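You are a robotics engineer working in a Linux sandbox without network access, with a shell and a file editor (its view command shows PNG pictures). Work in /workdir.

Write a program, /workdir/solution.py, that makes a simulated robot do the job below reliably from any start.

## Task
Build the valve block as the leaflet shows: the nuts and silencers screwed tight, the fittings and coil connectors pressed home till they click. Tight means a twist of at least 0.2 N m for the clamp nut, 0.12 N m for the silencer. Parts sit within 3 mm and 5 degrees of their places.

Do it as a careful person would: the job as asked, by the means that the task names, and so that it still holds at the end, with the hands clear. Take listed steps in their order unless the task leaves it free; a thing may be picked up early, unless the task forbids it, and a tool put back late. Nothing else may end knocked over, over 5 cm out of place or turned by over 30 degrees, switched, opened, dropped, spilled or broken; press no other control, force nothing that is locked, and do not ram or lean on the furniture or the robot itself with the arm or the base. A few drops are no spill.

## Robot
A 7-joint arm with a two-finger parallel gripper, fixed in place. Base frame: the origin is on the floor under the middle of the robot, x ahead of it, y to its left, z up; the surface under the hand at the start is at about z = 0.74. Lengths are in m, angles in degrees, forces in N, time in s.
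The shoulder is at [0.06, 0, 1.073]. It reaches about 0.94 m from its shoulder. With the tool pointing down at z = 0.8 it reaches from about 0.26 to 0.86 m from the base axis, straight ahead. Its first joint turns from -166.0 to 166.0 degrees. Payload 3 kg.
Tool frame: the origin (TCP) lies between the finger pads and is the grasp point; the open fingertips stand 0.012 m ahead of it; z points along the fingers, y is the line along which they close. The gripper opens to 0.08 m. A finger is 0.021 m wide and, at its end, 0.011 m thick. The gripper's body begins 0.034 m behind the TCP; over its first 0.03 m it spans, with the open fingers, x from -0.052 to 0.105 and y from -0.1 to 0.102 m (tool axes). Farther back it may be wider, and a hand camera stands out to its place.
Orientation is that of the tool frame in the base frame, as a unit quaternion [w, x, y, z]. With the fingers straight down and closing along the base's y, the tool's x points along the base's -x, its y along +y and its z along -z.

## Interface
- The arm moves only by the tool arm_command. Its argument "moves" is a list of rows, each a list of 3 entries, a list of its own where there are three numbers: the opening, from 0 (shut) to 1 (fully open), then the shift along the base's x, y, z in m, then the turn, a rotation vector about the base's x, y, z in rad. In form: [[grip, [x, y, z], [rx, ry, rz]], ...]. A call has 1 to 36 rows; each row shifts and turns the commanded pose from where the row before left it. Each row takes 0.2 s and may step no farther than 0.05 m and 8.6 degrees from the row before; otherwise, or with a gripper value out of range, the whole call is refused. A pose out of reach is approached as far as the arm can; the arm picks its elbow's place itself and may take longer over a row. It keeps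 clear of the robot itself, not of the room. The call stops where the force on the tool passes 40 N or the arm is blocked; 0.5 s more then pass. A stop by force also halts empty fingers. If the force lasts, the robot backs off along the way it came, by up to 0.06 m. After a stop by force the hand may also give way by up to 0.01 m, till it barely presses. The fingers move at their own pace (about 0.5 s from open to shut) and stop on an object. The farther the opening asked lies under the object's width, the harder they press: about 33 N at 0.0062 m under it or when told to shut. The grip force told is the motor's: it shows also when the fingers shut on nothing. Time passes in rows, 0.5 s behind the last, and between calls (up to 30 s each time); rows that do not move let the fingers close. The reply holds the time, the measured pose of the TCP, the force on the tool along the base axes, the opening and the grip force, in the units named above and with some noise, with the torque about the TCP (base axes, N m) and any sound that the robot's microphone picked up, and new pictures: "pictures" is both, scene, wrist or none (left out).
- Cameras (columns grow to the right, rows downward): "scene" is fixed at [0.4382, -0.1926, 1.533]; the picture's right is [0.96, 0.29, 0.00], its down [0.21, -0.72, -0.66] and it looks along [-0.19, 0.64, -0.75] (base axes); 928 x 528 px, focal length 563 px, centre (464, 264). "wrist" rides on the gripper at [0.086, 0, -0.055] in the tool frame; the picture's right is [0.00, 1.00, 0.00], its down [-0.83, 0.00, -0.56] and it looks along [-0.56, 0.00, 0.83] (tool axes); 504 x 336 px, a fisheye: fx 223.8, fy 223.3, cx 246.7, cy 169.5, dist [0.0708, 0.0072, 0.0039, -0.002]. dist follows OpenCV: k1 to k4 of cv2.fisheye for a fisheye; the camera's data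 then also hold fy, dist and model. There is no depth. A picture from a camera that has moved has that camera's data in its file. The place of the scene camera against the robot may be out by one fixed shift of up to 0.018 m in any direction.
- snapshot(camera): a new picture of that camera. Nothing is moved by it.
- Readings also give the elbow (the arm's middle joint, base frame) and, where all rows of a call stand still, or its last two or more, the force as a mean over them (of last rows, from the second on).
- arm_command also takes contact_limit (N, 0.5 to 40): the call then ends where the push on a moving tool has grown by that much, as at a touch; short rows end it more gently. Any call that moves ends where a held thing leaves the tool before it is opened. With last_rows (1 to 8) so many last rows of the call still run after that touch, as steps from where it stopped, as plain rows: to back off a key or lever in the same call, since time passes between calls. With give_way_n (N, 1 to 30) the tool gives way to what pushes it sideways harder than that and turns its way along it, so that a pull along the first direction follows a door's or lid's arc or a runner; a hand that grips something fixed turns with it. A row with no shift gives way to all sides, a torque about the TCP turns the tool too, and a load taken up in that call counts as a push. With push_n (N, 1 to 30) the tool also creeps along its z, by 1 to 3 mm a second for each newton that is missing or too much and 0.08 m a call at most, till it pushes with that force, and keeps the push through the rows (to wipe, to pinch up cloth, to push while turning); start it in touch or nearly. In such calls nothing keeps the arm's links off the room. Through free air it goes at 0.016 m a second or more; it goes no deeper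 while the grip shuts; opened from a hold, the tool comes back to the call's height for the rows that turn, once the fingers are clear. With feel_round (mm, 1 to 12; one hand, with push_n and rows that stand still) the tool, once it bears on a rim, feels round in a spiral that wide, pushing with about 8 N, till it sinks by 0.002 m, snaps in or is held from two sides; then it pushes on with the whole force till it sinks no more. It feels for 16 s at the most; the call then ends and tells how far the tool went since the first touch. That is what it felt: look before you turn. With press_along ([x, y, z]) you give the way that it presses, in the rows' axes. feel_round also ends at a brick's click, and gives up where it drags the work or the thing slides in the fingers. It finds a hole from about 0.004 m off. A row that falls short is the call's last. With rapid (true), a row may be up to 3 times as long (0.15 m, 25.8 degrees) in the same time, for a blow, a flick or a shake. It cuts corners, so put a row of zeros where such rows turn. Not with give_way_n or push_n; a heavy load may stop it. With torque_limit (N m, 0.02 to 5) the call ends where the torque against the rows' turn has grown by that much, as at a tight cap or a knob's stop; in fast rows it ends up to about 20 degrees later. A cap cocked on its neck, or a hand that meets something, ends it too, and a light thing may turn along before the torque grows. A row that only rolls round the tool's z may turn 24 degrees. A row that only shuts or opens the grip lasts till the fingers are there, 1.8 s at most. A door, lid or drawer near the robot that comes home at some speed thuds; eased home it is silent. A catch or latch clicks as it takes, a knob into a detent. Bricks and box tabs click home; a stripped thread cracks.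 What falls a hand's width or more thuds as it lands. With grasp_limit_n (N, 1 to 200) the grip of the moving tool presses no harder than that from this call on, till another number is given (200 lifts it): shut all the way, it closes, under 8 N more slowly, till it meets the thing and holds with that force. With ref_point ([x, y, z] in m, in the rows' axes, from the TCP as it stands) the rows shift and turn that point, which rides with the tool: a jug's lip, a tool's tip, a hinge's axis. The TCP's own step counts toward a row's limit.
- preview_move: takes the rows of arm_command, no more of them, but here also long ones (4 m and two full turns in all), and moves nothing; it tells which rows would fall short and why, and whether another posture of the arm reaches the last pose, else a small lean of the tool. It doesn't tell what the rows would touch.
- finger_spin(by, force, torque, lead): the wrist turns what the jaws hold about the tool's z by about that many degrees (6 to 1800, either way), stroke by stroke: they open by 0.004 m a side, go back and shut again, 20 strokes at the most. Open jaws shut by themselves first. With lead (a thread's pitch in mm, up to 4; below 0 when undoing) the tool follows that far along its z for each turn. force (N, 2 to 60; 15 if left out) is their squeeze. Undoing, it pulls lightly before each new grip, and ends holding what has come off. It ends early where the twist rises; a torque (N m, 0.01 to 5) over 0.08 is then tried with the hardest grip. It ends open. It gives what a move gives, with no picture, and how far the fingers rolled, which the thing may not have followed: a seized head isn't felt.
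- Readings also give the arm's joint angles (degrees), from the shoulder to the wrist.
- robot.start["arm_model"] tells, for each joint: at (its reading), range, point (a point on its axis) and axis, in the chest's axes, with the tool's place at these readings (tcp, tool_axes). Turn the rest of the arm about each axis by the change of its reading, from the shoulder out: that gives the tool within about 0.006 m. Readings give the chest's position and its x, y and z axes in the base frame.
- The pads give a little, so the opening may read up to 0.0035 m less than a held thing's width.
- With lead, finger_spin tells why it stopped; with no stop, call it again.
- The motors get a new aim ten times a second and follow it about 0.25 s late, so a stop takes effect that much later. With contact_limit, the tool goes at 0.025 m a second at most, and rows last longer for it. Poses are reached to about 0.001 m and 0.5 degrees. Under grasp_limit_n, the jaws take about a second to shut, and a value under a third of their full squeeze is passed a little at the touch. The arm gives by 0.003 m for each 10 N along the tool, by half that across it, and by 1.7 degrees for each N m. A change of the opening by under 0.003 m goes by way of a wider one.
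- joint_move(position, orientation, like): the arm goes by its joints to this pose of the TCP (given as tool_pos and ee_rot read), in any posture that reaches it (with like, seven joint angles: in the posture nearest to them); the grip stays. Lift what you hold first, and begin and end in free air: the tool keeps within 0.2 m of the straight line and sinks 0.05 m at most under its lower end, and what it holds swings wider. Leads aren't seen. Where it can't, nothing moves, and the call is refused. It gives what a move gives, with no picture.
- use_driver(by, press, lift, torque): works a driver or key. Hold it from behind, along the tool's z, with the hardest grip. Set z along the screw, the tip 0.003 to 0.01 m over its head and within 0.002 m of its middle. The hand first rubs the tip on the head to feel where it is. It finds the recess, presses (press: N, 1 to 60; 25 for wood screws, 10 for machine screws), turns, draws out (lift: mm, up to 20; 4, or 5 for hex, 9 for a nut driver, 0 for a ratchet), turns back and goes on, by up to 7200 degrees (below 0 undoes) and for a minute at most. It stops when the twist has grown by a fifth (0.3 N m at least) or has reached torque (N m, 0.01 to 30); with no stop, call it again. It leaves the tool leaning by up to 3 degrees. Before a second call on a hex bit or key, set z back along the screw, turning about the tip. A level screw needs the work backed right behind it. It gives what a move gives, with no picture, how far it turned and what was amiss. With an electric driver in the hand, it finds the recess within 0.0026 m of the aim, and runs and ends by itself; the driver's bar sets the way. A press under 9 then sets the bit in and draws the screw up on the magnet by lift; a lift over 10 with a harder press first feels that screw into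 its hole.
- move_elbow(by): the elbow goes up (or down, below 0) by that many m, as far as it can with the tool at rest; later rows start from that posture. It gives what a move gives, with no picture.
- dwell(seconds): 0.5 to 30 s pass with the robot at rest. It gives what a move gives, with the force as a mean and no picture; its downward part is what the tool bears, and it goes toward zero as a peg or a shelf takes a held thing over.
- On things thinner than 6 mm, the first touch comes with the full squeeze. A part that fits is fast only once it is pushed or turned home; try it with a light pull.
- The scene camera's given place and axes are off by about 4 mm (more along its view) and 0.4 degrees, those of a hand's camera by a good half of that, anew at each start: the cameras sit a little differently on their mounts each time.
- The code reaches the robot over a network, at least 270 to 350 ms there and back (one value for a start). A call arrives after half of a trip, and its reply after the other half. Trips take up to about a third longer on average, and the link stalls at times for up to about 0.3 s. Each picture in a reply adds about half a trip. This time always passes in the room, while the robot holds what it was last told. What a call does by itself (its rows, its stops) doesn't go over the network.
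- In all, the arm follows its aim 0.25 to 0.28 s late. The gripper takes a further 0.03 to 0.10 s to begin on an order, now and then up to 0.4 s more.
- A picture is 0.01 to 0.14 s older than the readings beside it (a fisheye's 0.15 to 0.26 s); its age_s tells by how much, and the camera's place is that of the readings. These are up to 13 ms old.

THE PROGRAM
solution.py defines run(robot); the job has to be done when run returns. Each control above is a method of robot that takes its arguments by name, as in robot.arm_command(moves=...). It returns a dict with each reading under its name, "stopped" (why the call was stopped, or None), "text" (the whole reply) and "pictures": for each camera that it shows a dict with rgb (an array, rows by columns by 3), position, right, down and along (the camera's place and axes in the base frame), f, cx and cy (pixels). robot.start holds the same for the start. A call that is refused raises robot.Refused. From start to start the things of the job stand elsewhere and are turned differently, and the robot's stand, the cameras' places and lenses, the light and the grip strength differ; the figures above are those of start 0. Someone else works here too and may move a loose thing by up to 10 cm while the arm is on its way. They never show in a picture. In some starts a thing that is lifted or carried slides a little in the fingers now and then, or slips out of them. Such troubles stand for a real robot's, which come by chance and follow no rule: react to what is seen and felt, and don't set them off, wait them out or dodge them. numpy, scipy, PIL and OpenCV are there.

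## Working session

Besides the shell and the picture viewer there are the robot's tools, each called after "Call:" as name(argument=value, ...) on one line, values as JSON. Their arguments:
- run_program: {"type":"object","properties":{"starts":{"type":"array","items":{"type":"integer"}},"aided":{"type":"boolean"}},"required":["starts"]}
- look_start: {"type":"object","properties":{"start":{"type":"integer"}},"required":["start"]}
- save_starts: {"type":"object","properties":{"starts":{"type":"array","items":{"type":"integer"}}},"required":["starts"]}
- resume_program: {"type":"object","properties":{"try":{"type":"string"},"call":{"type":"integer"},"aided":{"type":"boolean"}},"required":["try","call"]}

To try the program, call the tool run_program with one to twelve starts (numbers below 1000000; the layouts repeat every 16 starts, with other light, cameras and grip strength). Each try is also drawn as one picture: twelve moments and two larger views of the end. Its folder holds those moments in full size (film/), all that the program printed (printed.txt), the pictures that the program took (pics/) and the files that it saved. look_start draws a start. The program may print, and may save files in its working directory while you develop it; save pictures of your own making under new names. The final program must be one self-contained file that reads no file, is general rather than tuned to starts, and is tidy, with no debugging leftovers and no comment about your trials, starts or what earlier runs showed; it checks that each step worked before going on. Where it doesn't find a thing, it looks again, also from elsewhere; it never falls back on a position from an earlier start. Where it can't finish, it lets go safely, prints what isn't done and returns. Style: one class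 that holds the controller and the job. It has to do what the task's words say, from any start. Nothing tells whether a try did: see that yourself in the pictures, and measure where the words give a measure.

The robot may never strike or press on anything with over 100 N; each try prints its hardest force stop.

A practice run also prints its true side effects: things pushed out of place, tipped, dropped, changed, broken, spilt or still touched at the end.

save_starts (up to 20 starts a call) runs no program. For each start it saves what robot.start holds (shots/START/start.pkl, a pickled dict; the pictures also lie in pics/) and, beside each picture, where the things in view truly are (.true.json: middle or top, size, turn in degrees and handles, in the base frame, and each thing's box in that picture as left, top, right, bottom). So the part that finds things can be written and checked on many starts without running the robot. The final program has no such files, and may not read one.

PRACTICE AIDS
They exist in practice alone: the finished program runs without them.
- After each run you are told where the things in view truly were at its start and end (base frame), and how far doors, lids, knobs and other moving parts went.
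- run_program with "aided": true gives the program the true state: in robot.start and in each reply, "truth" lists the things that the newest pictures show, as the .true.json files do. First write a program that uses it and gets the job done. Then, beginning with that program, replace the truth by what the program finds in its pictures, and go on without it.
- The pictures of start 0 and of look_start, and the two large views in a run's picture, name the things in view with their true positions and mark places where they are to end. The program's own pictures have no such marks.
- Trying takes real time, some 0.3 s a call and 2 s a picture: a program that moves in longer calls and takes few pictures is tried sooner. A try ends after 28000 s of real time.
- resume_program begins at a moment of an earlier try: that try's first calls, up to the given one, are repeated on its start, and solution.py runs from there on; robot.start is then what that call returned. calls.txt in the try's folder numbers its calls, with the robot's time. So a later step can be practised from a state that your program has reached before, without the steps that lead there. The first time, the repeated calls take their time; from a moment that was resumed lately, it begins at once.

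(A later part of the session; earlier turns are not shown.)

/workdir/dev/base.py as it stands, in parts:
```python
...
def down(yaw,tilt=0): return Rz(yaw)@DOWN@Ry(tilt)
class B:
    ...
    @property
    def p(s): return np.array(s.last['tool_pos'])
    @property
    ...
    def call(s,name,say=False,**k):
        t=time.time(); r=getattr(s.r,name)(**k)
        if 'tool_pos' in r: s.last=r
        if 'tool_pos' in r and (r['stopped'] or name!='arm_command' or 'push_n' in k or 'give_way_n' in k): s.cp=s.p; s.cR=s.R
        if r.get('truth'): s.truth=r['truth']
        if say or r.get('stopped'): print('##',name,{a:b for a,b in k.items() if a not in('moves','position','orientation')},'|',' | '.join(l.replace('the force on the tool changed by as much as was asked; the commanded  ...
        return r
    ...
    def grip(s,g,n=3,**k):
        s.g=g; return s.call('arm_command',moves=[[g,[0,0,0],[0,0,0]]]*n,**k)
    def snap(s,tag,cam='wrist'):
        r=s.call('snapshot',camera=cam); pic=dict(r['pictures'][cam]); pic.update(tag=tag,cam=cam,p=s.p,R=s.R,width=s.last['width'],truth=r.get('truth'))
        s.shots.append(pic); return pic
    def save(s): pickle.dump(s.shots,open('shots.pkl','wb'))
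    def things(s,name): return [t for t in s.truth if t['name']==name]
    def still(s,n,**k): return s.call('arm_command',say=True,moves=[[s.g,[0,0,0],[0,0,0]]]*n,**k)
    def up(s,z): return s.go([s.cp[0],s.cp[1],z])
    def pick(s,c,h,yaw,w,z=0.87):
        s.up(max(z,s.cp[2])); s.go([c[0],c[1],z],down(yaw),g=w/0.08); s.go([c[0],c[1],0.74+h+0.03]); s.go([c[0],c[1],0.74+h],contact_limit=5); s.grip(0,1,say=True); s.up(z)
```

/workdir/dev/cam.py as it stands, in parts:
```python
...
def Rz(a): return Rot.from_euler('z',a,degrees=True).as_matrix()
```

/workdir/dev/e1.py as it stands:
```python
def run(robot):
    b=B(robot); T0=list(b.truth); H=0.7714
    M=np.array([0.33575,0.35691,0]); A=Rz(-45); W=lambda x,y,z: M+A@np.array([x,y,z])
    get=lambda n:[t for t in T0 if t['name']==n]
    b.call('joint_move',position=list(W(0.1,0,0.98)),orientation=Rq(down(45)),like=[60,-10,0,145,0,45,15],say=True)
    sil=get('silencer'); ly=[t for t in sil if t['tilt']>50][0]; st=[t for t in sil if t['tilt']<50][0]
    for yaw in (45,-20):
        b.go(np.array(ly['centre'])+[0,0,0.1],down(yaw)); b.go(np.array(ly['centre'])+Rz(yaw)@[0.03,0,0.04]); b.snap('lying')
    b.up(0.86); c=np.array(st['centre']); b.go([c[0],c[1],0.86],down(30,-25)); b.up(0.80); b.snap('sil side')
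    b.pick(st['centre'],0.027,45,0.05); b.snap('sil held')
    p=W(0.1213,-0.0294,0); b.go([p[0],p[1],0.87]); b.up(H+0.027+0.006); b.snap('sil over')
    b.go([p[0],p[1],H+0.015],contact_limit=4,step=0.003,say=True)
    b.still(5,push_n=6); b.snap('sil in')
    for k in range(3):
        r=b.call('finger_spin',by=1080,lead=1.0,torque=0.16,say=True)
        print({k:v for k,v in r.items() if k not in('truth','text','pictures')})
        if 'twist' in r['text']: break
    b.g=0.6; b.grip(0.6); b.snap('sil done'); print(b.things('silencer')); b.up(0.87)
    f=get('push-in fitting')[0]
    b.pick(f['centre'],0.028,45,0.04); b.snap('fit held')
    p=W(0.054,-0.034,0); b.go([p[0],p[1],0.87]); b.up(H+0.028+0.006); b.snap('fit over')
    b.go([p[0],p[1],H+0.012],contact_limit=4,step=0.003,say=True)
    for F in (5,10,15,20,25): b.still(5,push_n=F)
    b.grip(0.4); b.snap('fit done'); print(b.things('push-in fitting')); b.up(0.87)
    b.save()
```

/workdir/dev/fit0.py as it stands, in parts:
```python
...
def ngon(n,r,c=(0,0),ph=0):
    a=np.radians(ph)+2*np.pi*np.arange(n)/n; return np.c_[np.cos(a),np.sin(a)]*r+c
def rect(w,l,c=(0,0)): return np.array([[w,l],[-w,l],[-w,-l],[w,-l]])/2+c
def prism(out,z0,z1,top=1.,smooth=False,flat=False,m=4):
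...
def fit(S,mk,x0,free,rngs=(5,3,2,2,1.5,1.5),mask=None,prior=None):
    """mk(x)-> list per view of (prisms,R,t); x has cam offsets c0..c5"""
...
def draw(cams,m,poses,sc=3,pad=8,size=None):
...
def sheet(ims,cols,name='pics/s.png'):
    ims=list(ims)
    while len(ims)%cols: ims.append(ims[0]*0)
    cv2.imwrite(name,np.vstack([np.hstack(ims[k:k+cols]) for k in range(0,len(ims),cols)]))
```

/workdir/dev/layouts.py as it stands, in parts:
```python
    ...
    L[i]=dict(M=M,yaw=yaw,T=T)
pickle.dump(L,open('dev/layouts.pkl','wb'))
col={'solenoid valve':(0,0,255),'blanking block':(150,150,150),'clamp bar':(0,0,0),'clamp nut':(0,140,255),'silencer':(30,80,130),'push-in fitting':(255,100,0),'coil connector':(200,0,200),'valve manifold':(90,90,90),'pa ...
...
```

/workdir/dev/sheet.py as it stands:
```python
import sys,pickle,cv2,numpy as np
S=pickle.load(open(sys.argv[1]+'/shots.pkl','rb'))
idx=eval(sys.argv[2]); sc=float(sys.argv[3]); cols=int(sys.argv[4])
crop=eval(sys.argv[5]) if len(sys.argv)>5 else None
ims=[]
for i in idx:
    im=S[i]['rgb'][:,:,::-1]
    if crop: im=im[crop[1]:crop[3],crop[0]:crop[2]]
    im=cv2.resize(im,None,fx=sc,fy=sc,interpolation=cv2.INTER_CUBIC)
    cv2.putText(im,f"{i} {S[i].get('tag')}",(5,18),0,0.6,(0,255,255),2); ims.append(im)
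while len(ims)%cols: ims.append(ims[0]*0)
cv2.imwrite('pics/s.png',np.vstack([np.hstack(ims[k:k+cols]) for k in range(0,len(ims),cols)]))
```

```bash
cd /workdir; cat > m.py <<'E'
import sys,os; sys.path.insert(0,'dev')
from cam import *
L=pickle.load(open('dev/layouts.pkl','rb'))
for i in sorted(map(int,os.listdir('shots'))):
    s=pickle.load(open(f'shots/{i}/start.pkl','rb')); l=L[i%16]
    q=np.array(s['joint angles']); r=Rz(l['yaw']).T@(np.array(s['tool_pos'])-[*l['M'],0])
    if abs(q[2])>25 or r[0]<-0.2 or r[1]>0.12: print(i,q,r.round(2))
s=pickle.load(open(f'shots/1/start.pkl','rb')); m=s['arm_model']
def fk(q):
    R=np.eye(3); t=np.zeros(3); pts=[]
    for a,p,d in zip(m['axis'],m['point'],np.radians(np.subtract(q,m['at']))):
        pts.append(R@p+t); Q=Rot.from_rotvec(np.array(a)*d).as_matrix(); t=R@(p-Q@p)+t; R=R@Q
    return R@m['tcp']+t+[0,0,1.073],R@np.array(m['tool_axes']).T,np.array(pts)+[0,0,1.073]
l=L[1]
for u in np.linspace(0,1,11):
    p,R,pts=fk(np.array(m['at'])*(1-u)+u*np.array([50,-10,0,145,0,45,5])); print(u.round(1),p.round(2),(Rz(-45).T@(p-[*l['M'],0])).round(2),R[:,2].round(2))
print(fk([0,0,0,90,0,0,0]))
E
python3 m.py
```

```text
1 [  10.2   80.6  126.5  143.5  -54.3  102.6 -199.1] [-0.26 -0.3   1.1 ]
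3 [ 59.9 -25.2  37.1 145.9  18.1  56.   84. ] [-0.27 -0.25  1.03]
8 [ 76.9  -2.9  18.8 133.8   1.2  48.9  94.9] [-0.28 -0.13  1.  ]
16 [ 69.1 -28.1  29.3 144.4  15.2  61.4  88. ] [-0.23 -0.17  1.07]
17 [ 60.7 -27.7  31.1 143.2  15.8  62.   81.2] [-0.25 -0.18  1.07]
18 [ 6.890e+01 -4.100e+00  1.600e+00  1.343e+02  1.000e-01  4.970e+01
  7.040e+01] [-0.21  0.05  1.  ]
22 [ 15.  -20.  -45.  145.2 -18.2  50.7 -16.5] [ 0.38 -0.16  1.  ]
27 [ 54.  -24.3  46.7 149.3  22.9  50.2  82.9] [-0.23 -0.31  0.99]
34 [ 73.1 -29.1  11.7 143.4   6.2  65.3  80.7] [-0.25 -0.1   1.1 ]
41 [ 7.100e+00 -1.730e+01 -1.000e-01  1.503e+02  0.000e+00  4.700e+01
  7.000e+00] [0.22 0.13 0.99]
51 [ 7.600e+01 -7.600e+00  9.000e-01  1.271e+02  1.000e-01  6.050e+01
  7.680e+01] [-0.21 -0.07  1.07]
57 [ 16.6 -18.6   0.6 143.5   0.2  55.1  17. ] [0.14 0.13 1.04]
65 [ 70.6 -27.   29.1 140.3  14.2  64.4  90.7] [-0.29 -0.22  1.09]
70 [ 6.29e+01 -9.00e+00  1.00e-01  1.29e+02  0.00e+00  6.00e+01  6.30e+01] [-0.27 -0.31  1.07]
73 [ 6.500e+00 -1.180e+01  3.000e-01  1.388e+02  1.000e-01  5.290e+01
  6.800e+00] [0.21 0.18 1.03]
81 [ 63.3 -11.6  26.1 132.1   6.   58.4  85.9] [-0.29 -0.11  1.06]
89 [ 22.8  -5.8   0.3 133.5   0.   52.3  23. ] [0.07 0.17 1.02]
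0.0 [-0.06  0.33  1.1 ] [-0.26 -0.3   1.1 ] [ 0. -0. -1.]
0.1 [-0.09  0.31  1.02] [-0.27 -0.33  1.02] [ 0.08 -0.23 -0.97]
0.2 [-0.09  0.29  0.95] [-0.26 -0.35  0.95] [ 0.14 -0.43 -0.89]
0.3 [-0.07  0.28  0.89] [-0.23 -0.35  0.89] [ 0.16 -0.58 -0.8 ]
0.4 [-0.04  0.27  0.85] [-0.2  -0.33  0.85] [ 0.14 -0.68 -0.72]
0.5 [0.01 0.27 0.82] [-0.17 -0.29  0.82] [ 0.08 -0.73 -0.68]
0.6 [0.07 0.28 0.81] [-0.14 -0.24  0.81] [ 0.01 -0.71 -0.7 ]
0.7 [0.14 0.3  0.82] [-0.1  -0.18  0.82] [-0.06 -0.62 -0.78]
0.8 [0.21 0.32 0.85] [-0.07 -0.11  0.85] [-0.08 -0.47 -0.88]
0.9 [0.28 0.34 0.91] [-0.03 -0.05  0.91] [-0.06 -0.25 -0.97]
1.0 [0.35 0.34 0.98] [ 0.02 -0.01  0.98] [ 0.  0. -1.]
(array([ 7.33510612e-01, -1.64998045e-06,  1.55954957e+00]), array([[ 2.02498197e-04, -1.07603068e-04,  9.99999994e-01],
       [ 7.11703684e-05,  1.00000014e+00,  1.07588638e-04],
       [-1.00000010e+00,  7.11485815e-05,  2.02605832e-04]]), array([[ 6.00000000e-02,  0.00000000e+00,  1.07300000e+00],
       [ 6.00000000e-02,  0.00000000e+00,  1.07300000e+00],
       [ 5.99860190e-02, -3.62718131e-05,  1.38901830e+00],
       [ 1.42532127e-01, -4.40828806e-05,  1.38901779e+00],
       [ 5.26534206e-01, -6.94043711e-05,  1.47155150e+00],
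       [ 5.26534206e-01, -6.94043711e-05,  1.47155150e+00],
       [ 6.33510618e-01, -3.24088414e-05,  1.55952931e+00]]))
```

```bash
cd /workdir; sed -i "s/    b.call('joint_move',position=list(W(0.1,0,0.98))/    b.go(W(0,-0.05,1.05)); b.call('joint_move',position=list(W(0.1,0,0.98))/" dev/e1.py; cat dev/base.py dev/e1.py > solution.py
```

```text
(no output)
```

Call:
run_program(starts=[17], aided=true)

```text
start 17: the program ran to its end; ended at 150 s after 49 calls; force stops 0; side effects: none; picture: runs/008_start17/film.png
truly, at the start (base frame, m): solenoid valve middle [0.342, 0.744, 0.763], turned 51.0 degrees; solenoid valve middle [0.204, 0.577, 0.763], turned -53.0 degrees; blanking block middle [0.266, 0.65, 0.753], turned -74.0 degrees; solenoid valve middle [0.151, 0.484, 0.763], turned 119.0 degrees; clamp bar middle [0.447, 0.395, 0.754], turned 148.0 degrees; clamp nut middle [0.583, 0.307, 0.748], turned -152.0 degrees; clamp nut middle [0.321, 0.228, 0.748], turned 152.0 degrees; silencer middle [0.589, 0.135, 0.752], turned 41.0 degrees; silencer middle [0.619, 0.257, 0.763], turned 42.0 degrees; push-in fitting middle [0.468, 0.088, 0.756], turned 62.0 degrees; push-in fitting middle [0.356, 0.521, 0.756], turned -77.0 degrees; push-in fitting middle [0.566, 0.358, 0.756], turned -168.0 degrees; coil connector middle [0.078, 0.535, 0.753], turned 62.0 degrees; coil connector middle [0.141, 0.594, 0.753], turned 49.0 degrees; coil connector middle [0.369, 0.59, 0.753], turned -51.0 degrees; valve manifold middle [0.336, 0.357, 0.78], turned -45.0 degrees
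truly, at the end (base frame, m): solenoid valve middle [0.342, 0.744, 0.763], turned 51.0 degrees; solenoid valve middle [0.204, 0.577, 0.763], turned -53.0 degrees; blanking block middle [0.266, 0.65, 0.753], turned -74.0 degrees; solenoid valve middle [0.151, 0.484, 0.763], turned 119.0 degrees; clamp bar middle [0.447, 0.395, 0.754], turned 148.0 degrees; clamp nut middle [0.583, 0.307, 0.748], turned -152.0 degrees; clamp nut middle [0.321, 0.228, 0.748], turned 152.0 degrees; silencer middle [0.589, 0.135, 0.752], turned 41.0 degrees; silencer middle [0.401, 0.25, 0.788], turned -5.0 degrees; push-in fitting middle [0.349, 0.295, 0.778], turned 59.0 degrees; push-in fitting middle [0.356, 0.521, 0.756], turned -77.0 degrees; push-in fitting middle [0.566, 0.358, 0.756], turned -168.0 degrees; coil connector middle [0.078, 0.535, 0.753], turned 62.0 degrees; coil connector middle [0.141, 0.594, 0.753], turned 49.0 degrees; coil connector middle [0.369, 0.59, 0.753], turned -51.0 degrees; valve manifold middle [0.335, 0.357, 0.78], turned -45.0 degrees
, 12.2, 26.4], 'elbow': [0.1923, 0.0995, 1.3551], 'chest position': [-0.0001, -0.0001, 1.073], 'chest axes': [[1.0, 0.0, 0.0], [0.0, 1.0, 0.0], [0.0, 0.0, 1.0]], 'fingers rolled': 2.0, 'strokes': 2}
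[{'name': 'silencer', 'centre': [0.589, 0.135, 0.752], 'size': [0.025, 0.025, 0.047], 'yaw': 41.0, 'tilt': 91, 'foot_top_z': [0.735, 0.77]}, {'name': 'silencer', 'centre': [0.401, 0.25, 0.788], 'size': [0.025, 0.025, 0.047], 'yaw': -5.0, 'tilt': 0, 'foot_top_z': [0.764, 0.811]}]
## arm_command {} | t: 127.1 | tool_pos: [0.4671, 0.0888, 0.7662] | force: [-0.1, 0.2, -0.5] | mean force: [0.3, 0.26, 0.16] | torque: [0.0, 0.01, 0.03] | width: 0.0125 | grasp_force: 29.0
## arm_command {'contact_limit': 4} | t: 135.9 | tool_pos: [0.349, 0.295, 0.7872] | force: [1.1, -0.2, -1.8] | torque: [-0.03, 0.0, 0.0] | width: 0.0125 | grasp_force: 29.2 | heard: snap | stopped in row 8: TOUCH
## arm_command {'push_n': 5} | t: 137.7 | tool_pos: [0.349, 0.295, 0.7872] | force: [-1.6, -0.9, 6.1] | mean force: [-0.87, -1.31, 4.95] | torque: [-0.02, 0.06, 0.01] | width: 0.0127 | grasp_force: 29.1
## arm_command {'push_n': 10} | t: 139.6 | tool_pos: [0.3491, 0.2951, 0.7872] | force: [-2.1, -2.8, 12.1] | mean force: [-1.59, -2.14, 9.62] | torque: [-0.06, 0.03, 0.0] | width: 0.0128 | grasp_force: 28.9
## arm_command {'push_n': 15} | t: 141.4 | tool_pos: [0.3491, 0.2951, 0.7872] | force: [-3.4, -2.3, 14.5] | mean force: [-2.83, -3.34, 14.06] | torque: [-0.04, 0.03, 0.01] | width: 0.0128 | grasp_force: 28.2
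## arm_command {'push_n': 20} | t: 143.2 | tool_pos: [0.3498, 0.2952, 0.786] | force: [-0.2, -0.1, 15.0] | mean force: [-2.79, -2.87, 17.13] | torque: [-0.06, 0.03, 0.0] | width: 0.0128 | grasp_force: 28.9
## arm_command {'push_n': 25} | t: 145.1 | tool_pos: [0.3501, 0.2956, 0.7831] | force: [-4.0, -2.3, 24.4] | mean force: [-3.12, -2.53, 21.69] | torque: [0.02, 0.07, -0.03] | width: 0.0131 | grasp_force: 29.1
[{'name': 'push-in fitting', 'centre': [0.349, 0.295, 0.778], 'size': [0.014, 0.014, 0.032], 'yaw': 59.0, 'tilt': 0, 'foot_top_z': [0.762, 0.794]}, {'name': 'push-in fitting', 'centre': [0.356, 0.521, 0.756], 'size': [0.014, 0.014, 0.032], 'yaw': -77.0, 'tilt': 0, 'foot_top_z': [0.74, 0.772]}, {'name': 'push-in fitting', 'centre': [0.566, 0.358, 0.756], 'size': [0.014, 0.014, 0.032], 'yaw': -168.0, 'tilt': 0, 'foot_top_z': [0.74, 0.772]}]
SHORT ['chest position: [-0.0001, -0.0001, 1.073]', 'chest axes: [[1.0, 0.0, 0.0], [0.0, 1.0, 0.0], [0.0, 0.0, 1.0]]'] [ 0.     -0.0021 -0.0088]
```

```bash
cd /workdir; cut -c1-520 runs/*_start17/printed.txt | head -20; python3 dev/sheet.py runs/*_start17 "range(10)" 2.3 5 "(167,110,327,336)"
```

```text
## joint_move {'like': [60, -10, 0, 145, 0, 45, 15]} | t: 4.6 | tool_pos: [0.4069, 0.2859, 0.9805] | force: [0.1, -0.2, 0.0] | torque: [0.04, 0.0, -0.01] | width: 0.0801 | grasp_force: 0.0
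## arm_command {} | t: 28.2 | tool_pos: [0.6191, 0.2564, 0.7677] | force: [-0.3, -0.1, 0.0] | mean force: [-0.15, 0.02, -0.07] | torque: [0.02, 0.02, -0.03] | width: 0.0235 | grasp_force: 29.2
## arm_command {'contact_limit': 4} | t: 36.2 | tool_pos: [0.4001, 0.2504, 0.7965] | force: [-0.5, 0.0, 0.4] | torque: [0.05, -0.05, 0.01] | width: 0.0232 | grasp_force: 28.0 | stopped in row 5: TOUCH
## arm_command {'push_n': 6} | t: 38.0 | tool_pos: [0.4004, 0.2504, 0.794] | force: [1.3, -4.0, 5.5] | mean force: [1.89, -2.46, 3.52] | torque: [0.01, -0.03, -0.01] | width: 0.0238 | grasp_force: 29.2
## finger_spin {'by': 1080, 'lead': 1.0, 'torque': 0.16} | t: 103.4 | tool_pos: [0.4008, 0.2503, 0.7938] | force: [0.3, 0.0, -0.2] | mean force: [-0.27, 0.34, 0.11] | torque: [-0.02, 0.02, 0.05] | width: 0.0376 | grasp_force: 0.1 | fingers rolled: 744.0 | strokes: 8
{'stopped': None, 't': 103.4, 'tool_pos': [0.4008, 0.2503, 0.7938], 'ee_rot': [0.003, -0.125, 0.992, 0.005], 'force': [0.3, 0.0, -0.2], 'mean force': [-0.27, 0.34, 0.11], 'torque': [-0.02, 0.02, 0.05], 'width': 0.0376, 'grasp_force': 0.1, 'joint angles': [35.3, 15.7, 0.9, 151.1, 0.2, 12.6, 21.6], 'elbow': [0.1949, 0.0954, 1.3552], 'chest position': [-0.0001, -0.0001, 1.073], 'chest axes': [[1.0, 0.0, 0.0], [0.0, 1.0, 0.0], [0.0, 0.0, 1.0]], 'fingers rolled': 744.0, 'strokes': 8}
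## finger_spin {'by': 1080, 'lead': 1.0, 'torque': 0.16} | t: 115.3 | tool_pos: [0.4019, 0.2503, 0.7945] | force: [1.3, -0.2, 2.1] | mean force: [-0.4, -0.29, 1.68] | torque: [0.12, -0.02, 0.01] | width: 0.0376 | grasp_force: 0.0 | fingers rolled: 2.0 | strokes: 2 | stopped: the twist at the wrist rose to the torque asked for
{'stopped': 'the twist at the wrist rose to the torque asked for', 't': 115.3, 'tool_pos': [0.4019, 0.2503, 0.7945], 'ee_rot': [0.005, -0.072, 0.997, 0.008], 'force': [1.3, -0.2, 2.1], 'mean force': [-0.4, -0.29, 1.68], 'torque': [0.12, -0.02, 0.01], 'width': 0.0376, 'grasp_force': 0.0, 'joint angles': [36.1, 15.6, 0.3, 151.2, 1.8, 12.2, 26.4], 'elbow': [0.1923, 0.0995, 1.3551], 'chest position': [-0.0001, -0.0001, 1.073], 'chest axes': [[1.0, 0.0, 0.0], [0.0, 1.0, 0.0], [0.0, 0.0, 1.0]], 'fingers rolled': 2.0, 'st
[{'name': 'silencer', 'centre': [0.589, 0.135, 0.752], 'size': [0.025, 0.025, 0.047], 'yaw': 41.0, 'tilt': 91, 'foot_top_z': [0.735, 0.77]}, {'name': 'silencer', 'centre': [0.401, 0.25, 0.788], 'size': [0.025, 0.025, 0.047], 'yaw': -5.0, 'tilt': 0, 'foot_top_z': [0.764, 0.811]}]
## arm_command {} | t: 127.1 | tool_pos: [0.4671, 0.0888, 0.7662] | force: [-0.1, 0.2, -0.5] | mean force: [0.3, 0.26, 0.16] | torque: [0.0, 0.01, 0.03] | width: 0.0125 | grasp_force: 29.0
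## arm_command {'contact_limit': 4} | t: 135.9 | tool_pos: [0.349, 0.295, 0.7872] | force: [1.1, -0.2, -1.8] | torque: [-0.03, 0.0, 0.0] | width: 0.0125 | grasp_force: 29.2 | heard: snap | stopped in row 8: TOUCH
## arm_command {'push_n': 5} | t: 137.7 | tool_pos: [0.349, 0.295, 0.7872] | force: [-1.6, -0.9, 6.1] | mean force: [-0.87, -1.31, 4.95] | torque: [-0.02, 0.06, 0.01] | width: 0.0127 | grasp_force: 29.1
## arm_command {'push_n': 10} | t: 139.6 | tool_pos: [0.3491, 0.2951, 0.7872] | force: [-2.1, -2.8, 12.1] | mean force: [-1.59, -2.14, 9.62] | torque: [-0.06, 0.03, 0.0] | width: 0.0128 | grasp_force: 28.9
## arm_command {'push_n': 15} | t: 141.4 | tool_pos: [0.3491, 0.2951, 0.7872] | force: [-3.4, -2.3, 14.5] | mean force: [-2.83, -3.34, 14.06] | torque: [-0.04, 0.03, 0.01] | width: 0.0128 | grasp_force: 28.2
## arm_command {'push_n': 20} | t: 143.2 | tool_pos: [0.3498, 0.2952, 0.786] | force: [-0.2, -0.1, 15.0] | mean force: [-2.79, -2.87, 17.13] | torque: [-0.06, 0.03, 0.0] | width: 0.0128 | grasp_force: 28.9
## arm_command {'push_n': 25} | t: 145.1 | tool_pos: [0.3501, 0.2956, 0.7831] | force: [-4.0, -2.3, 24.4] | mean force: [-3.12, -2.53, 21.69] | torque: [0.02, 0.07, -0.03] | width: 0.0131 | grasp_force: 29.1
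[{'name': 'push-in fitting', 'centre': [0.349, 0.295, 0.778], 'size': [0.014, 0.014, 0.032], 'yaw': 59.0, 'tilt': 0, 'foot_top_z': [0.762, 0.794]}, {'name': 'push-in fitting', 'centre': [0.356, 0.521, 0.756], 'size': [0.014, 0.014, 0.032], 'yaw': -77.0, 'tilt': 0, 'foot_top_z': [0.74, 0.772]}, {'name': 'push-in fitting', 'centre': [0.566, 0.358, 0.756], 'size': [0.014, 0.014, 0.032], 'yaw': -168.0, 'tilt': 0, 'foot_top_z': [0.74, 0.772]}]
SHORT ['chest position: [-0.0001, -0.0001, 1.073]', 'chest axes: [[1.0, 0.0, 0.0], [0.0, 1.0, 0.0], [0.0, 0.0, 1.0]]'] [ 0.     -0.0021 -0.0088]
```

View /workdir/pics/s.png

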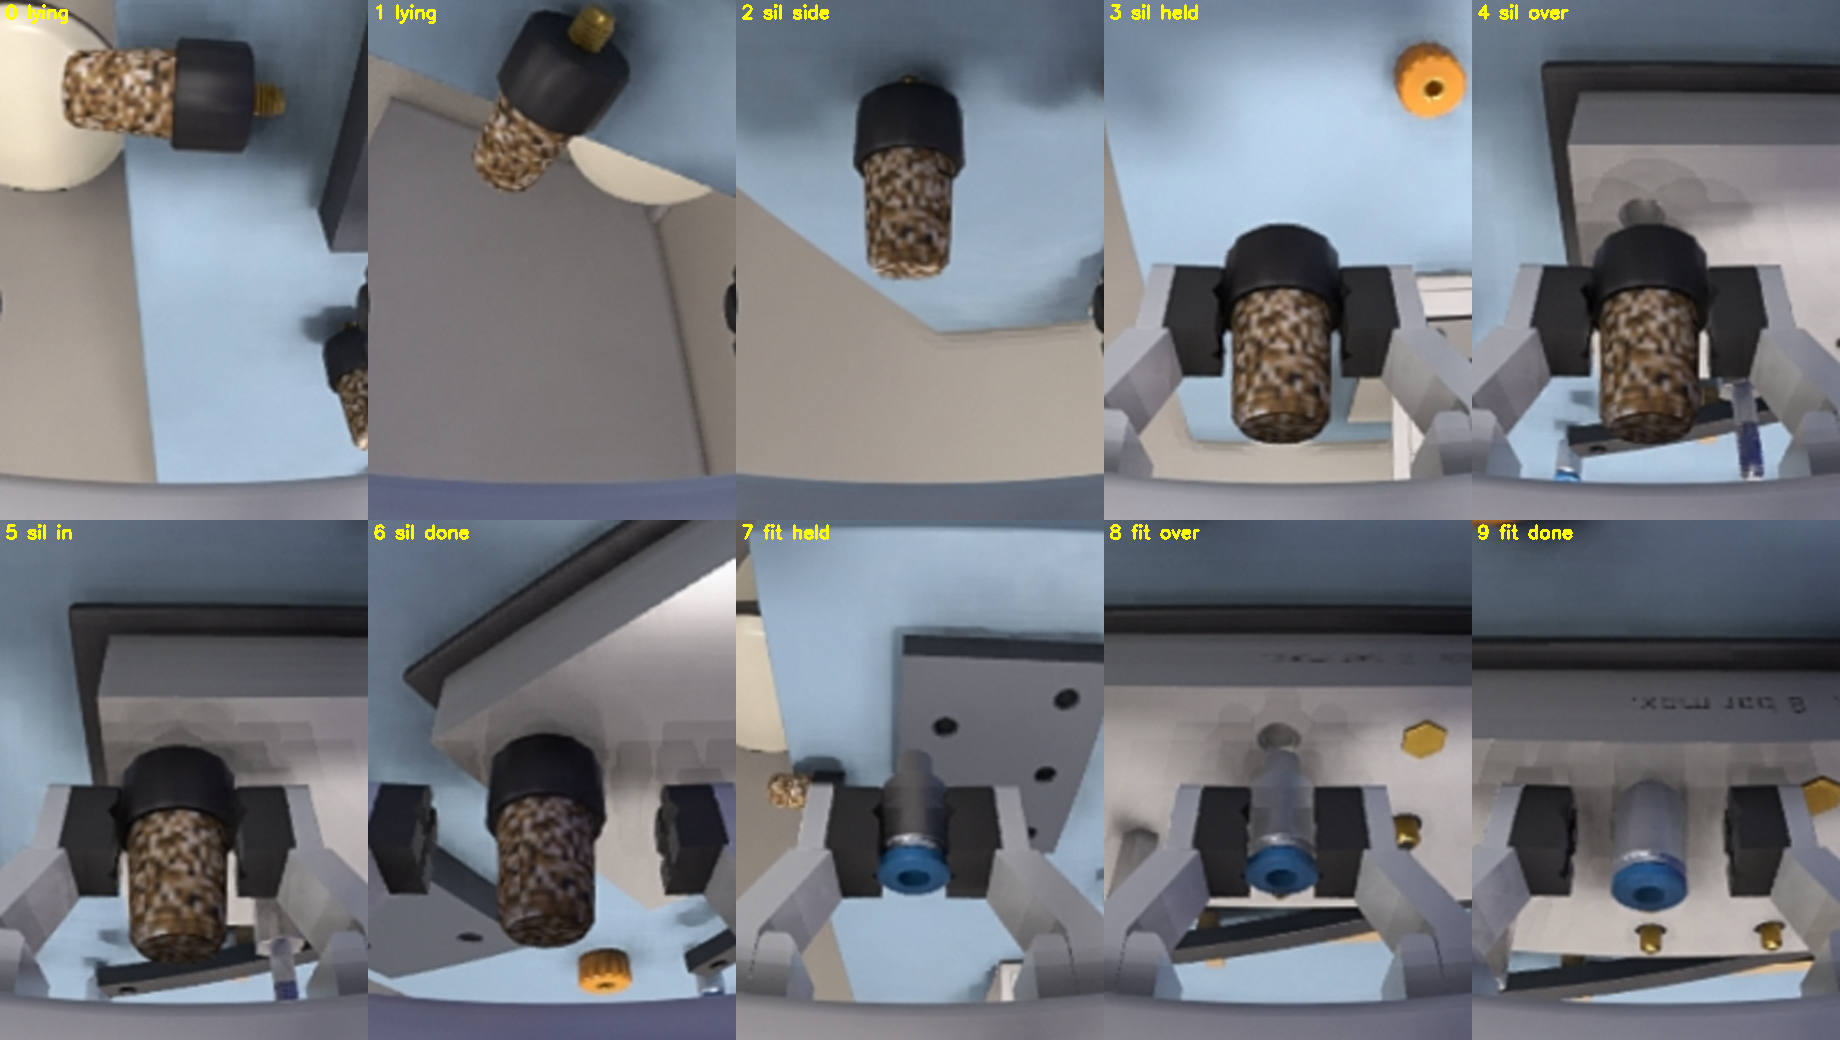

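```bash
cd /workdir; cat > m.py <<'E'
import sys; sys.path.insert(0,'dev')
from fit0 import *
S4=pickle.load(open('runs/004_start0/shots.pkl','rb')); S5=pickle.load(open('runs/005_start0/shots.pkl','rb'))
x1=pickle.load(open('dev/x1.pkl','rb')); cal={k:x1[k] for k in x1 if k[0]=='c'}
ims=[]
def go(S,f,x,fixed=()):
    x=dict(x,**cal); mk=lambda x:(f(x),[(Rz(x['yaw']),np.array([x['X'],x['Y'],740])/1000)]*len(S))
    x,_=fit(S,mk,x,['X','Y']+([] if 'yaw' in fixed else ['yaw']),rngs=(4,3,2))
    x,r=fit(S,mk,x,[k for k in x if k not in cal and k not in fixed],rngs=(4,3,2,2,1.5)); ims.extend(draw(*r,size=320)[:3])
valve=lambda x:[prism(rect(x['w'],x['l']),0,x['h'],m=14),prism(rect(x['cw'],x['cl'],(0,x['cy'])),x['h'],x['ch'],m=8),prism(rect(x['pw'],x['pl'],(0,x['py'])),x['ch'],x['ph'],m=5),prism(ngon(12,x['dr'],(0,x['dy'])),0,x['h']+.5,flat=True,smooth=True)]
cal={k:v for k,v in cal.items()}
go([S4[19],S4[20],S4[17],S4[18],S4[15]],valve,dict(X=59,Y=563,yaw=-137,w=22,l=56,h=26,cw=19,cl=18,cy=18,ch=41,pw=10,pl=10,py=18,ph=47,dr=2.5,dy=-20))
go([S4[17],S4[18],S4[20],S4[2]],lambda x:[prism(rect(x['w'],x['l']),0,x['h'],m=14)],dict(X=134,Y=532,yaw=48,w=22,l=56,h=26))
con=lambda x:[prism(rect(x['w'],x['l']),0,x['h'],m=10),prism(ngon(20,x['r']),x['h'],x['t'],top=x['k']/10,smooth=True)]
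go([S5[10],S5[11],S5[9],S4[21]],con,dict(X=403,Y=525,yaw=136,w=22,l=22,h=21,r=5.5,t=27,k=9))
go([S4[15],S4[16],S4[20]],con,dict(X=168,Y=602,yaw=86,w=22,l=22,h=21,r=5.5,t=27,k=9))
go([S4[13],S4[14],S5[8]],lambda x:[prism(ngon(24,x['r']),0,x['h'],smooth=True),prism(ngon(16,x['b']),0,x['h'],flat=True,smooth=True)],dict(X=551,Y=291,yaw=0,r=13.8,h=16,b=3.3),['yaw'])
go([S4[11],S4[12],S5[8]],lambda x:[prism(ngon(16,x['s']),0,x['hs'],smooth=True),prism(ngon(20,x['r']),x['hs'],x['hr'],smooth=True),prism(ngon(20,x['rr']),x['hr'],x['t'],smooth=True),prism(ngon(16,x['b']),0,x['t'],flat=True,smooth=True)],dict(X=652,Y=310,yaw=0,s=3.5,hs=10,r=6.5,hr=29,rr=7,t=32,b=3),['yaw'])
sil=lambda x:[prism(ngon(12,3.2),0,x['hs'],smooth=True),prism(ngon(24,x['r']),x['hs'],x['hr'],smooth=True),prism(ngon(24,x['rr']),x['hr'],x['t'],top=x['k']/10,smooth=True)]
go([S4[9],S4[10],S4[0]],sil,dict(X=396,Y=111,yaw=0,hs=7,r=12.3,hr=23,rr=9.5,t=47,k=9),['yaw'])
def bar(x):
    return [prism(rect(x['l'],x['w']),12,x['t'],m=30)]+[prism(ngon(16,x['r'],(s*x['d'],0)),0,x['t'],flat=True,smooth=True) for s in(-1,1)]+[prism(rect(x['a'],x['b'],(s*x['e'],0)),0,12,m=8) for s in(-1,1)]+[prism(rect(2*x['e']-x['a'],x['f']),0,x['g'],m=20)]
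go([S4[21],S4[3],S5[9],S4[22],S4[2],S4[1]],bar,dict(X=375,Y=438,yaw=-45,l=216,w=16,t=22,r=4.5,d=96,a=10,b=44,e=70,f=12,g=4))
sheet(ims,6)
E
time python3 m.py | awk 'NR%2==0'
```

```text
X=58.55(0.03) Y=562.75(0.03) yaw=-137.26(0.07) w=21.82(0.06) l=56.07(0.06) h=26.26(0.05) cw=21.10(0.08) cl=20.81(0.07) cy=17.56(0.05) ch=39.59(0.06) pw=9.61(0.09) pl=10.08(0.06) py=17.19(0.04) ph=45.68(0.07) dr=2.65(0.05) dy=-21.94(0.08) mad 0.28
X=133.92(0.04) Y=531.73(0.04) yaw=48.10(0.11) w=21.83(0.08) l=55.91(0.06) h=26.58(0.06) mad 0.18
X=402.63(0.04) Y=524.64(0.03) yaw=135.84(0.26) w=21.17(0.09) l=20.95(0.09) h=21.73(0.04) r=5.77(0.06) t=26.99(0.04) k=8.09(0.12) mad 0.263
X=167.79(0.04) Y=601.60(0.05) yaw=86.38(0.27) w=21.85(0.11) l=21.49(0.09) h=21.34(0.08) r=5.48(0.07) t=27.14(0.09) k=8.61(0.15) mad 0.252
X=550.56(0.06) Y=290.27(0.05) r=13.06(0.04) h=16.16(0.07) b=3.54(0.06) mad 0.346
X=652.10(0.05) Y=310.11(0.04) s=3.22(0.10) hs=10.69(0.17) r=6.89(0.08) hr=30.13(0.13) rr=7.00(0.04) t=32.04(0.07) b=3.07(0.06) mad 0.25
X=396.05(0.05) Y=111.12(0.05) hs=9.20(0.19) r=12.11(0.05) hr=24.99(0.14) rr=10.16(0.07) t=46.58(0.09) k=7.52(0.08) mad 0.324
X=374.91(0.03) Y=438.29(0.03) yaw=-45.06(0.02) l=215.86(0.06) w=15.64(0.07) t=21.65(0.03) r=3.55(0.05) d=95.97(0.07) a=9.51(0.07) b=43.53(0.09) e=69.98(0.03) f=10.61(0.12) g=3.90(0.05) mad 0.224
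real	0m5.041s
user	0m4.356s
sys	0m0.880s
```

View /workdir/pics/s.png

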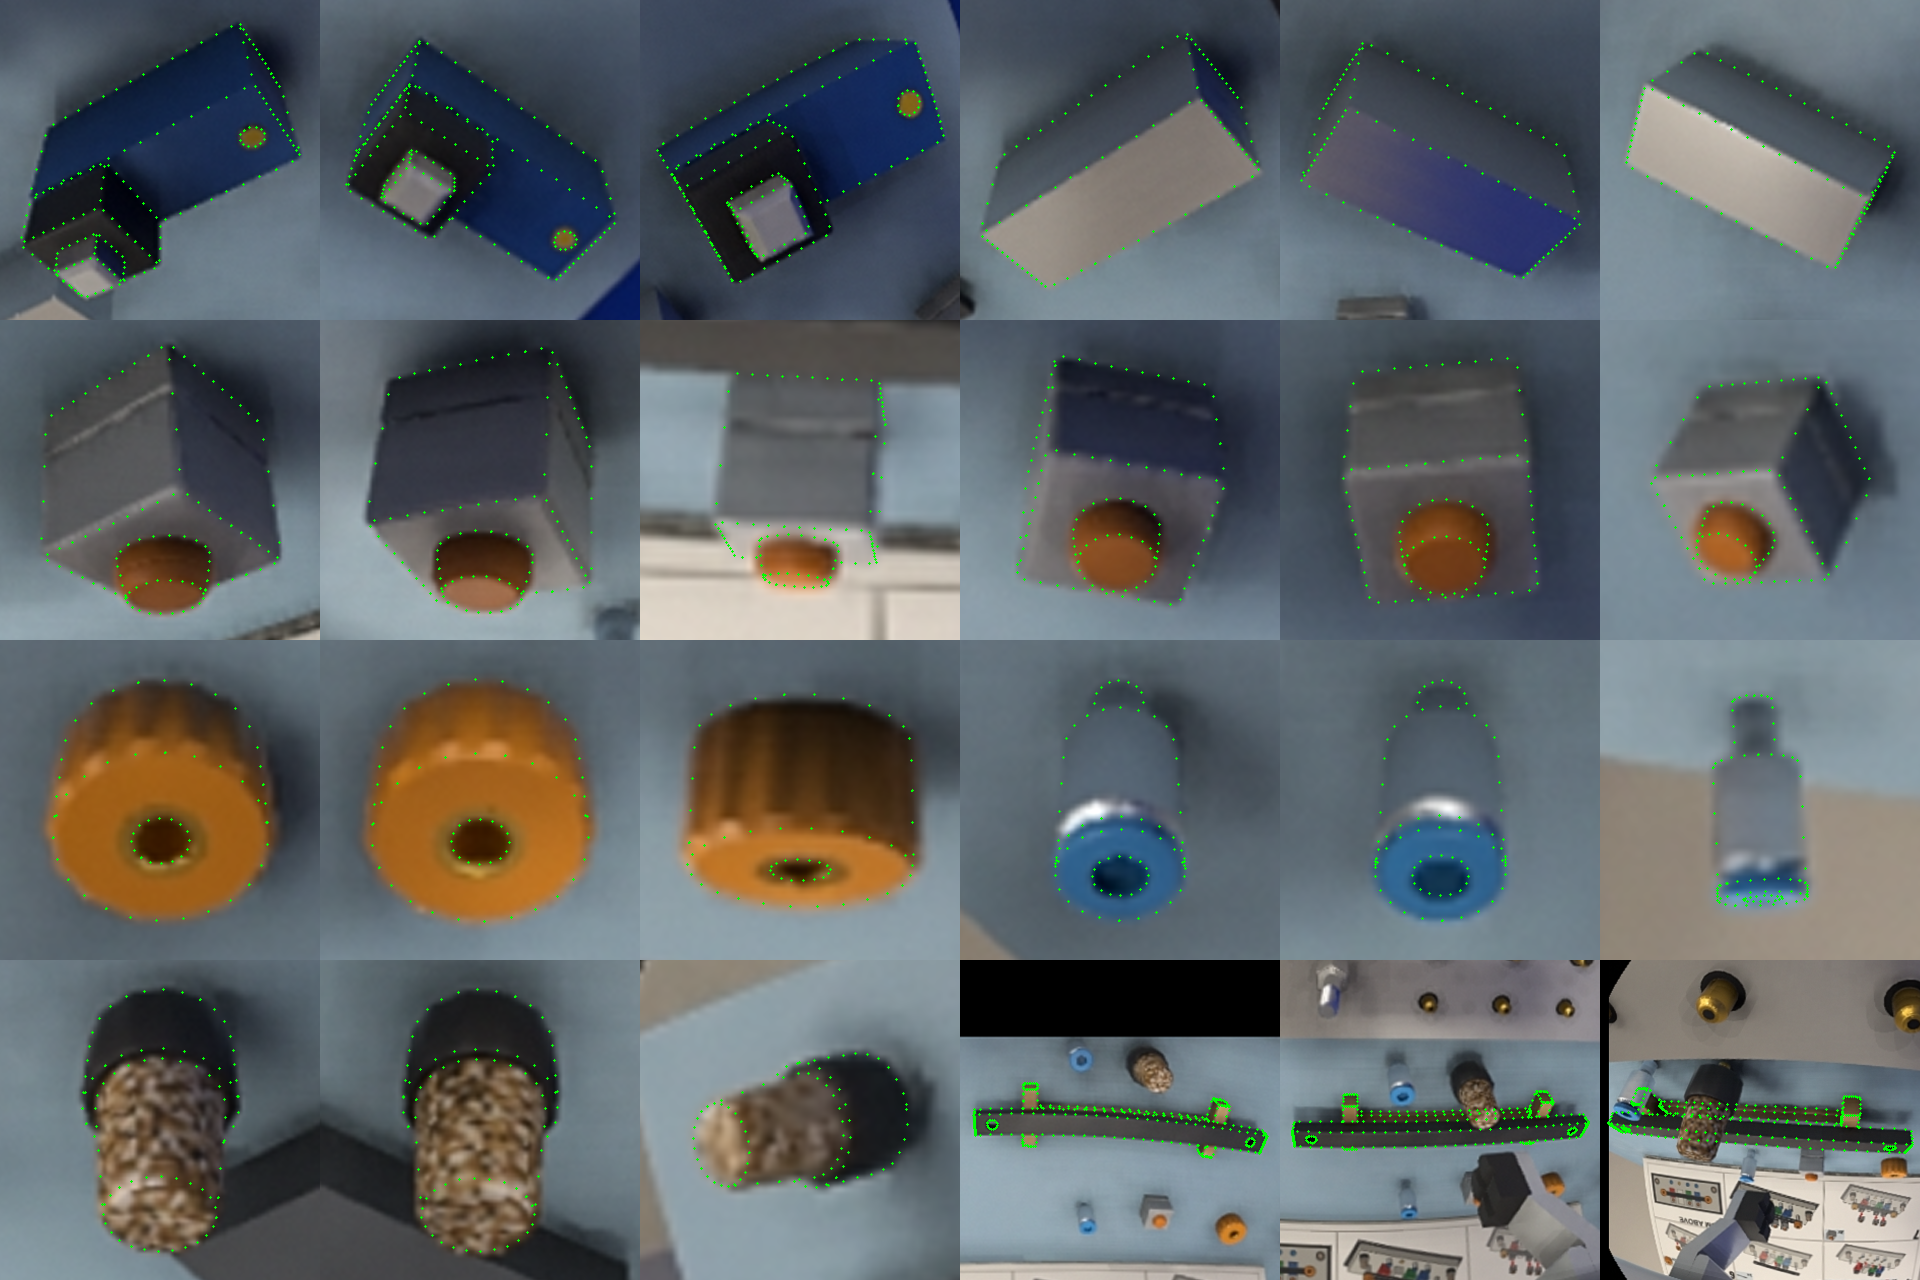

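```bash
cd /workdir; cat > dev/e1.py <<'E'
def run(robot):
    b=B(robot); H=0.7712
    M=np.array([0.33555,0.35691,0]); A=Rz(-45); W=lambda x,y,z: M+A@np.array([x,y,z])
    def put(p,yaw,h,tag,depth,pushes=(6,12),z=0.88):
        b.go([p[0],p[1],z],down(yaw)); b.up(h+depth+0.004); b.snap(tag+' over')
        b.go([p[0],p[1],h-0.004],contact_limit=4,step=0.003,say=True)
        for F in pushes: b.still(4,push_n=F)
        print('   above seat %.1f'%((b.p[2]-h)*1000))
    def leave(w,tag,name):
        b.go(b.p+[0,0,0.0005]); b.grip(w/0.08); b.snap(tag+' done'); print([(t['centre'],t['yaw'],t['tilt']) for t in b.things(name)]); b.up(0.88)
    b.up(0.88)
    b.pick([0.204,0.577],0.022,37,0.045); b.snap('valve held')
    put(W(-0.018,0.016,0),45,H+0.022,'valve',0.008); leave(0.028,'valve','solenoid valve')
    b.pick([0.266,0.65],0.024,16,0.045,z=0.88)
    put(W(0.018,0.016,0),225,H+0.024,'blank rev',0.008); b.snap('blank rev'); b.up(0.88)
    put(W(0.018,0.016,0),45,H+0.024,'blank',0.008); leave(0.027,'blank','blanking block')
    b.pick([0.151,0.484],0.022,119,0.075,z=0.88)
    put(W(0.054,0.016,0),-45,H+0.022,'valve2',0.008); leave(0.062,'valve2','solenoid valve')
    b.go([0.447,0.395,0.88],down(148),g=0.5); b.up(0.82); b.snap('bar')
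    b.save()
E
cat dev/base.py dev/e1.py > solution.py; tail -2 runs/008_start17/calls.txt
```

```text
48 148.0 s snapshot
49 149.6 s arm_command
```

Call:
resume_program(try="008_start17", call=49, aided=true)

```text
start 17: the program ran to its end; ended at 261 s after 61 calls; force stops 1, the hardest at 40 N; side effects: none; picture: runs/009_start17/film.png
truly, at the start (base frame, m): solenoid valve middle [0.342, 0.744, 0.763], turned 51.0 degrees; solenoid valve middle [0.204, 0.577, 0.763], turned -53.0 degrees; blanking block middle [0.266, 0.65, 0.753], turned -74.0 degrees; solenoid valve middle [0.151, 0.484, 0.763], turned 119.0 degrees; clamp bar middle [0.447, 0.395, 0.754], turned 148.0 degrees; clamp nut middle [0.583, 0.307, 0.748], turned -152.0 degrees; clamp nut middle [0.321, 0.228, 0.748], turned 152.0 degrees; silencer middle [0.589, 0.135, 0.752], turned 41.0 degrees; silencer middle [0.619, 0.257, 0.763], turned 42.0 degrees; push-in fitting middle [0.468, 0.088, 0.756], turned 62.0 degrees; push-in fitting middle [0.356, 0.521, 0.756], turned -77.0 degrees; push-in fitting middle [0.566, 0.358, 0.756], turned -168.0 degrees; coil connector middle [0.078, 0.535, 0.753], turned 62.0 degrees; coil connector middle [0.141, 0.594, 0.753], turned 49.0 degrees; coil connector middle [0.369, 0.59, 0.753], turned -51.0 degrees; valve manifold middle [0.336, 0.357, 0.78], turned -45.0 degrees
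truly, at the end (base frame, m): solenoid valve middle [0.334, 0.381, 0.794], turned -45.0 degrees; blanking block middle [0.36, 0.356, 0.784], turned -45.0 degrees; solenoid valve middle [0.384, 0.33, 0.794], turned -45.0 degrees; clamp bar middle [0.447, 0.395, 0.754], turned 148.0 degrees; clamp nut middle [0.583, 0.307, 0.748], turned -152.0 degrees; clamp nut middle [0.321, 0.228, 0.748], turned 152.0 degrees; silencer middle [0.589, 0.135, 0.752], turned 41.0 degrees; silencer middle [0.401, 0.25, 0.787], turned -70.0 degrees; push-in fitting middle [0.349, 0.295, 0.777], turned 61.0 degrees; push-in fitting middle [0.356, 0.521, 0.756], turned -77.0 degrees; push-in fitting middle [0.566, 0.358, 0.756], turned -168.0 degrees; coil connector middle [0.078, 0.535, 0.753], turned 62.0 degrees; coil connector middle [0.141, 0.594, 0.753], turned 49.0 degrees; coil connector middle [0.369, 0.59, 0.753], turned -51.0 degrees; valve manifold middle [0.335, 0.357, 0.78], turned -45.0 degrees; wooden rest middle [0.446, 0.438, 0.746], turned -45.0 degrees
, -0.02] | width: 0.0213 | grasp_force: 29.0 | stopped in row 3: TOUCH
## arm_command {'push_n': 6} | t: 204.9 | tool_pos: [0.3499, 0.3926, 0.8378] | force: [-0.1, 0.2, 4.4] | mean force: [0.78, 0.42, 4.41] | torque: [0.0, 0.01, -0.03] | width: 0.0213 | grasp_force: 28.7
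## arm_command {'push_n': 12} | t: 206.5 | tool_pos: [0.35, 0.3926, 0.8378] | force: [-0.8, -0.8, 9.8] | mean force: [-1.18, -0.91, 10.29] | torque: [0.0, 0.04, -0.01] | width: 0.0213 | grasp_force: 29.1
   above seat 42.6
SHORT ['chest axes: [[1.0, 0.0, 0.0], [0.0, 1.0, 0.0], [0.0, 0.0, 1.0]]', 'stops so far: 1, the hardest at 40 N'] [-1.0e-04  0.0e+00 -6.8e-03]
## arm_command {'contact_limit': 4} | t: 216.6 | tool_pos: [0.3594, 0.355, 0.807] | force: [0.1, -0.6, 1.1] | torque: [0.0, 0.02, -0.01] | width: 0.0213 | grasp_force: 29.6 | stopped in row 3: TOUCH
## arm_command {'push_n': 6} | t: 218.2 | tool_pos: [0.3594, 0.355, 0.8068] | force: [-0.6, -1.2, 5.6] | mean force: [-0.78, -0.7, 4.14] | torque: [0.15, 0.07, 0.02] | width: 0.0213 | grasp_force: 29.4
## arm_command {'push_n': 12} | t: 219.9 | tool_pos: [0.3594, 0.355, 0.8066] | force: [-1.5, -2.3, 10.0] | mean force: [-1.95, -2.11, 10.04] | torque: [0.31, 0.12, 0.13] | width: 0.0213 | grasp_force: 28.5
   above seat 11.4
[([0.36, 0.356, 0.784], -45.0, 0)]
SHORT ['chest axes: [[1.0, 0.0, 0.0], [0.0, 1.0, 0.0], [0.0, 0.0, 1.0]]', 'stops so far: 1, the hardest at 40 N'] [ 0.002   0.0005 -0.0046]
## arm_command {} | t: 236.5 | tool_pos: [0.1501, 0.4836, 0.7623] | force: [0.6, -0.1, 0.0] | mean force: [-0.07, 0.07, 0.08] | torque: [-0.02, 0.02, 0.02] | width: 0.0559 | grasp_force: 29.2
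## arm_command {'contact_limit': 4} | t: 247.0 | tool_pos: [0.3834, 0.3298, 0.7995] | force: [0.7, -0.3, 0.0] | torque: [0.01, -0.03, -0.02] | width: 0.0559 | grasp_force: 28.5 | stopped in row 4: TOUCH
## arm_command {'push_n': 6} | t: 248.7 | tool_pos: [0.384, 0.33, 0.7984] | force: [2.4, 0.2, 5.0] | mean force: [2.53, 0.24, 3.15] | torque: [0.06, -0.1, 0.0] | width: 0.0559 | grasp_force: 29.0
## arm_command {'push_n': 12} | t: 250.3 | tool_pos: [0.3848, 0.33, 0.7931] | force: [3.4, 0.7, 6.7] | mean force: [4.6, 1.22, 3.61] | torque: [0.08, -0.19, -0.04] | width: 0.0559 | grasp_force: 29.2
   above seat -0.1
[([0.342, 0.744, 0.763], 51.0, 0), ([0.334, 0.381, 0.794], -45.0, 0), ([0.384, 0.33, 0.794], -45.0, 0)]
SHORT ['chest axes: [[1.0, 0.0001, 0.0], [-0.0001, 1.0, 0.0], [0.0, 0.0, 1.0]]', 'stops so far: 1, the hardest at 40 N'] [-0.0352 -0.0354 -0.0033]
```

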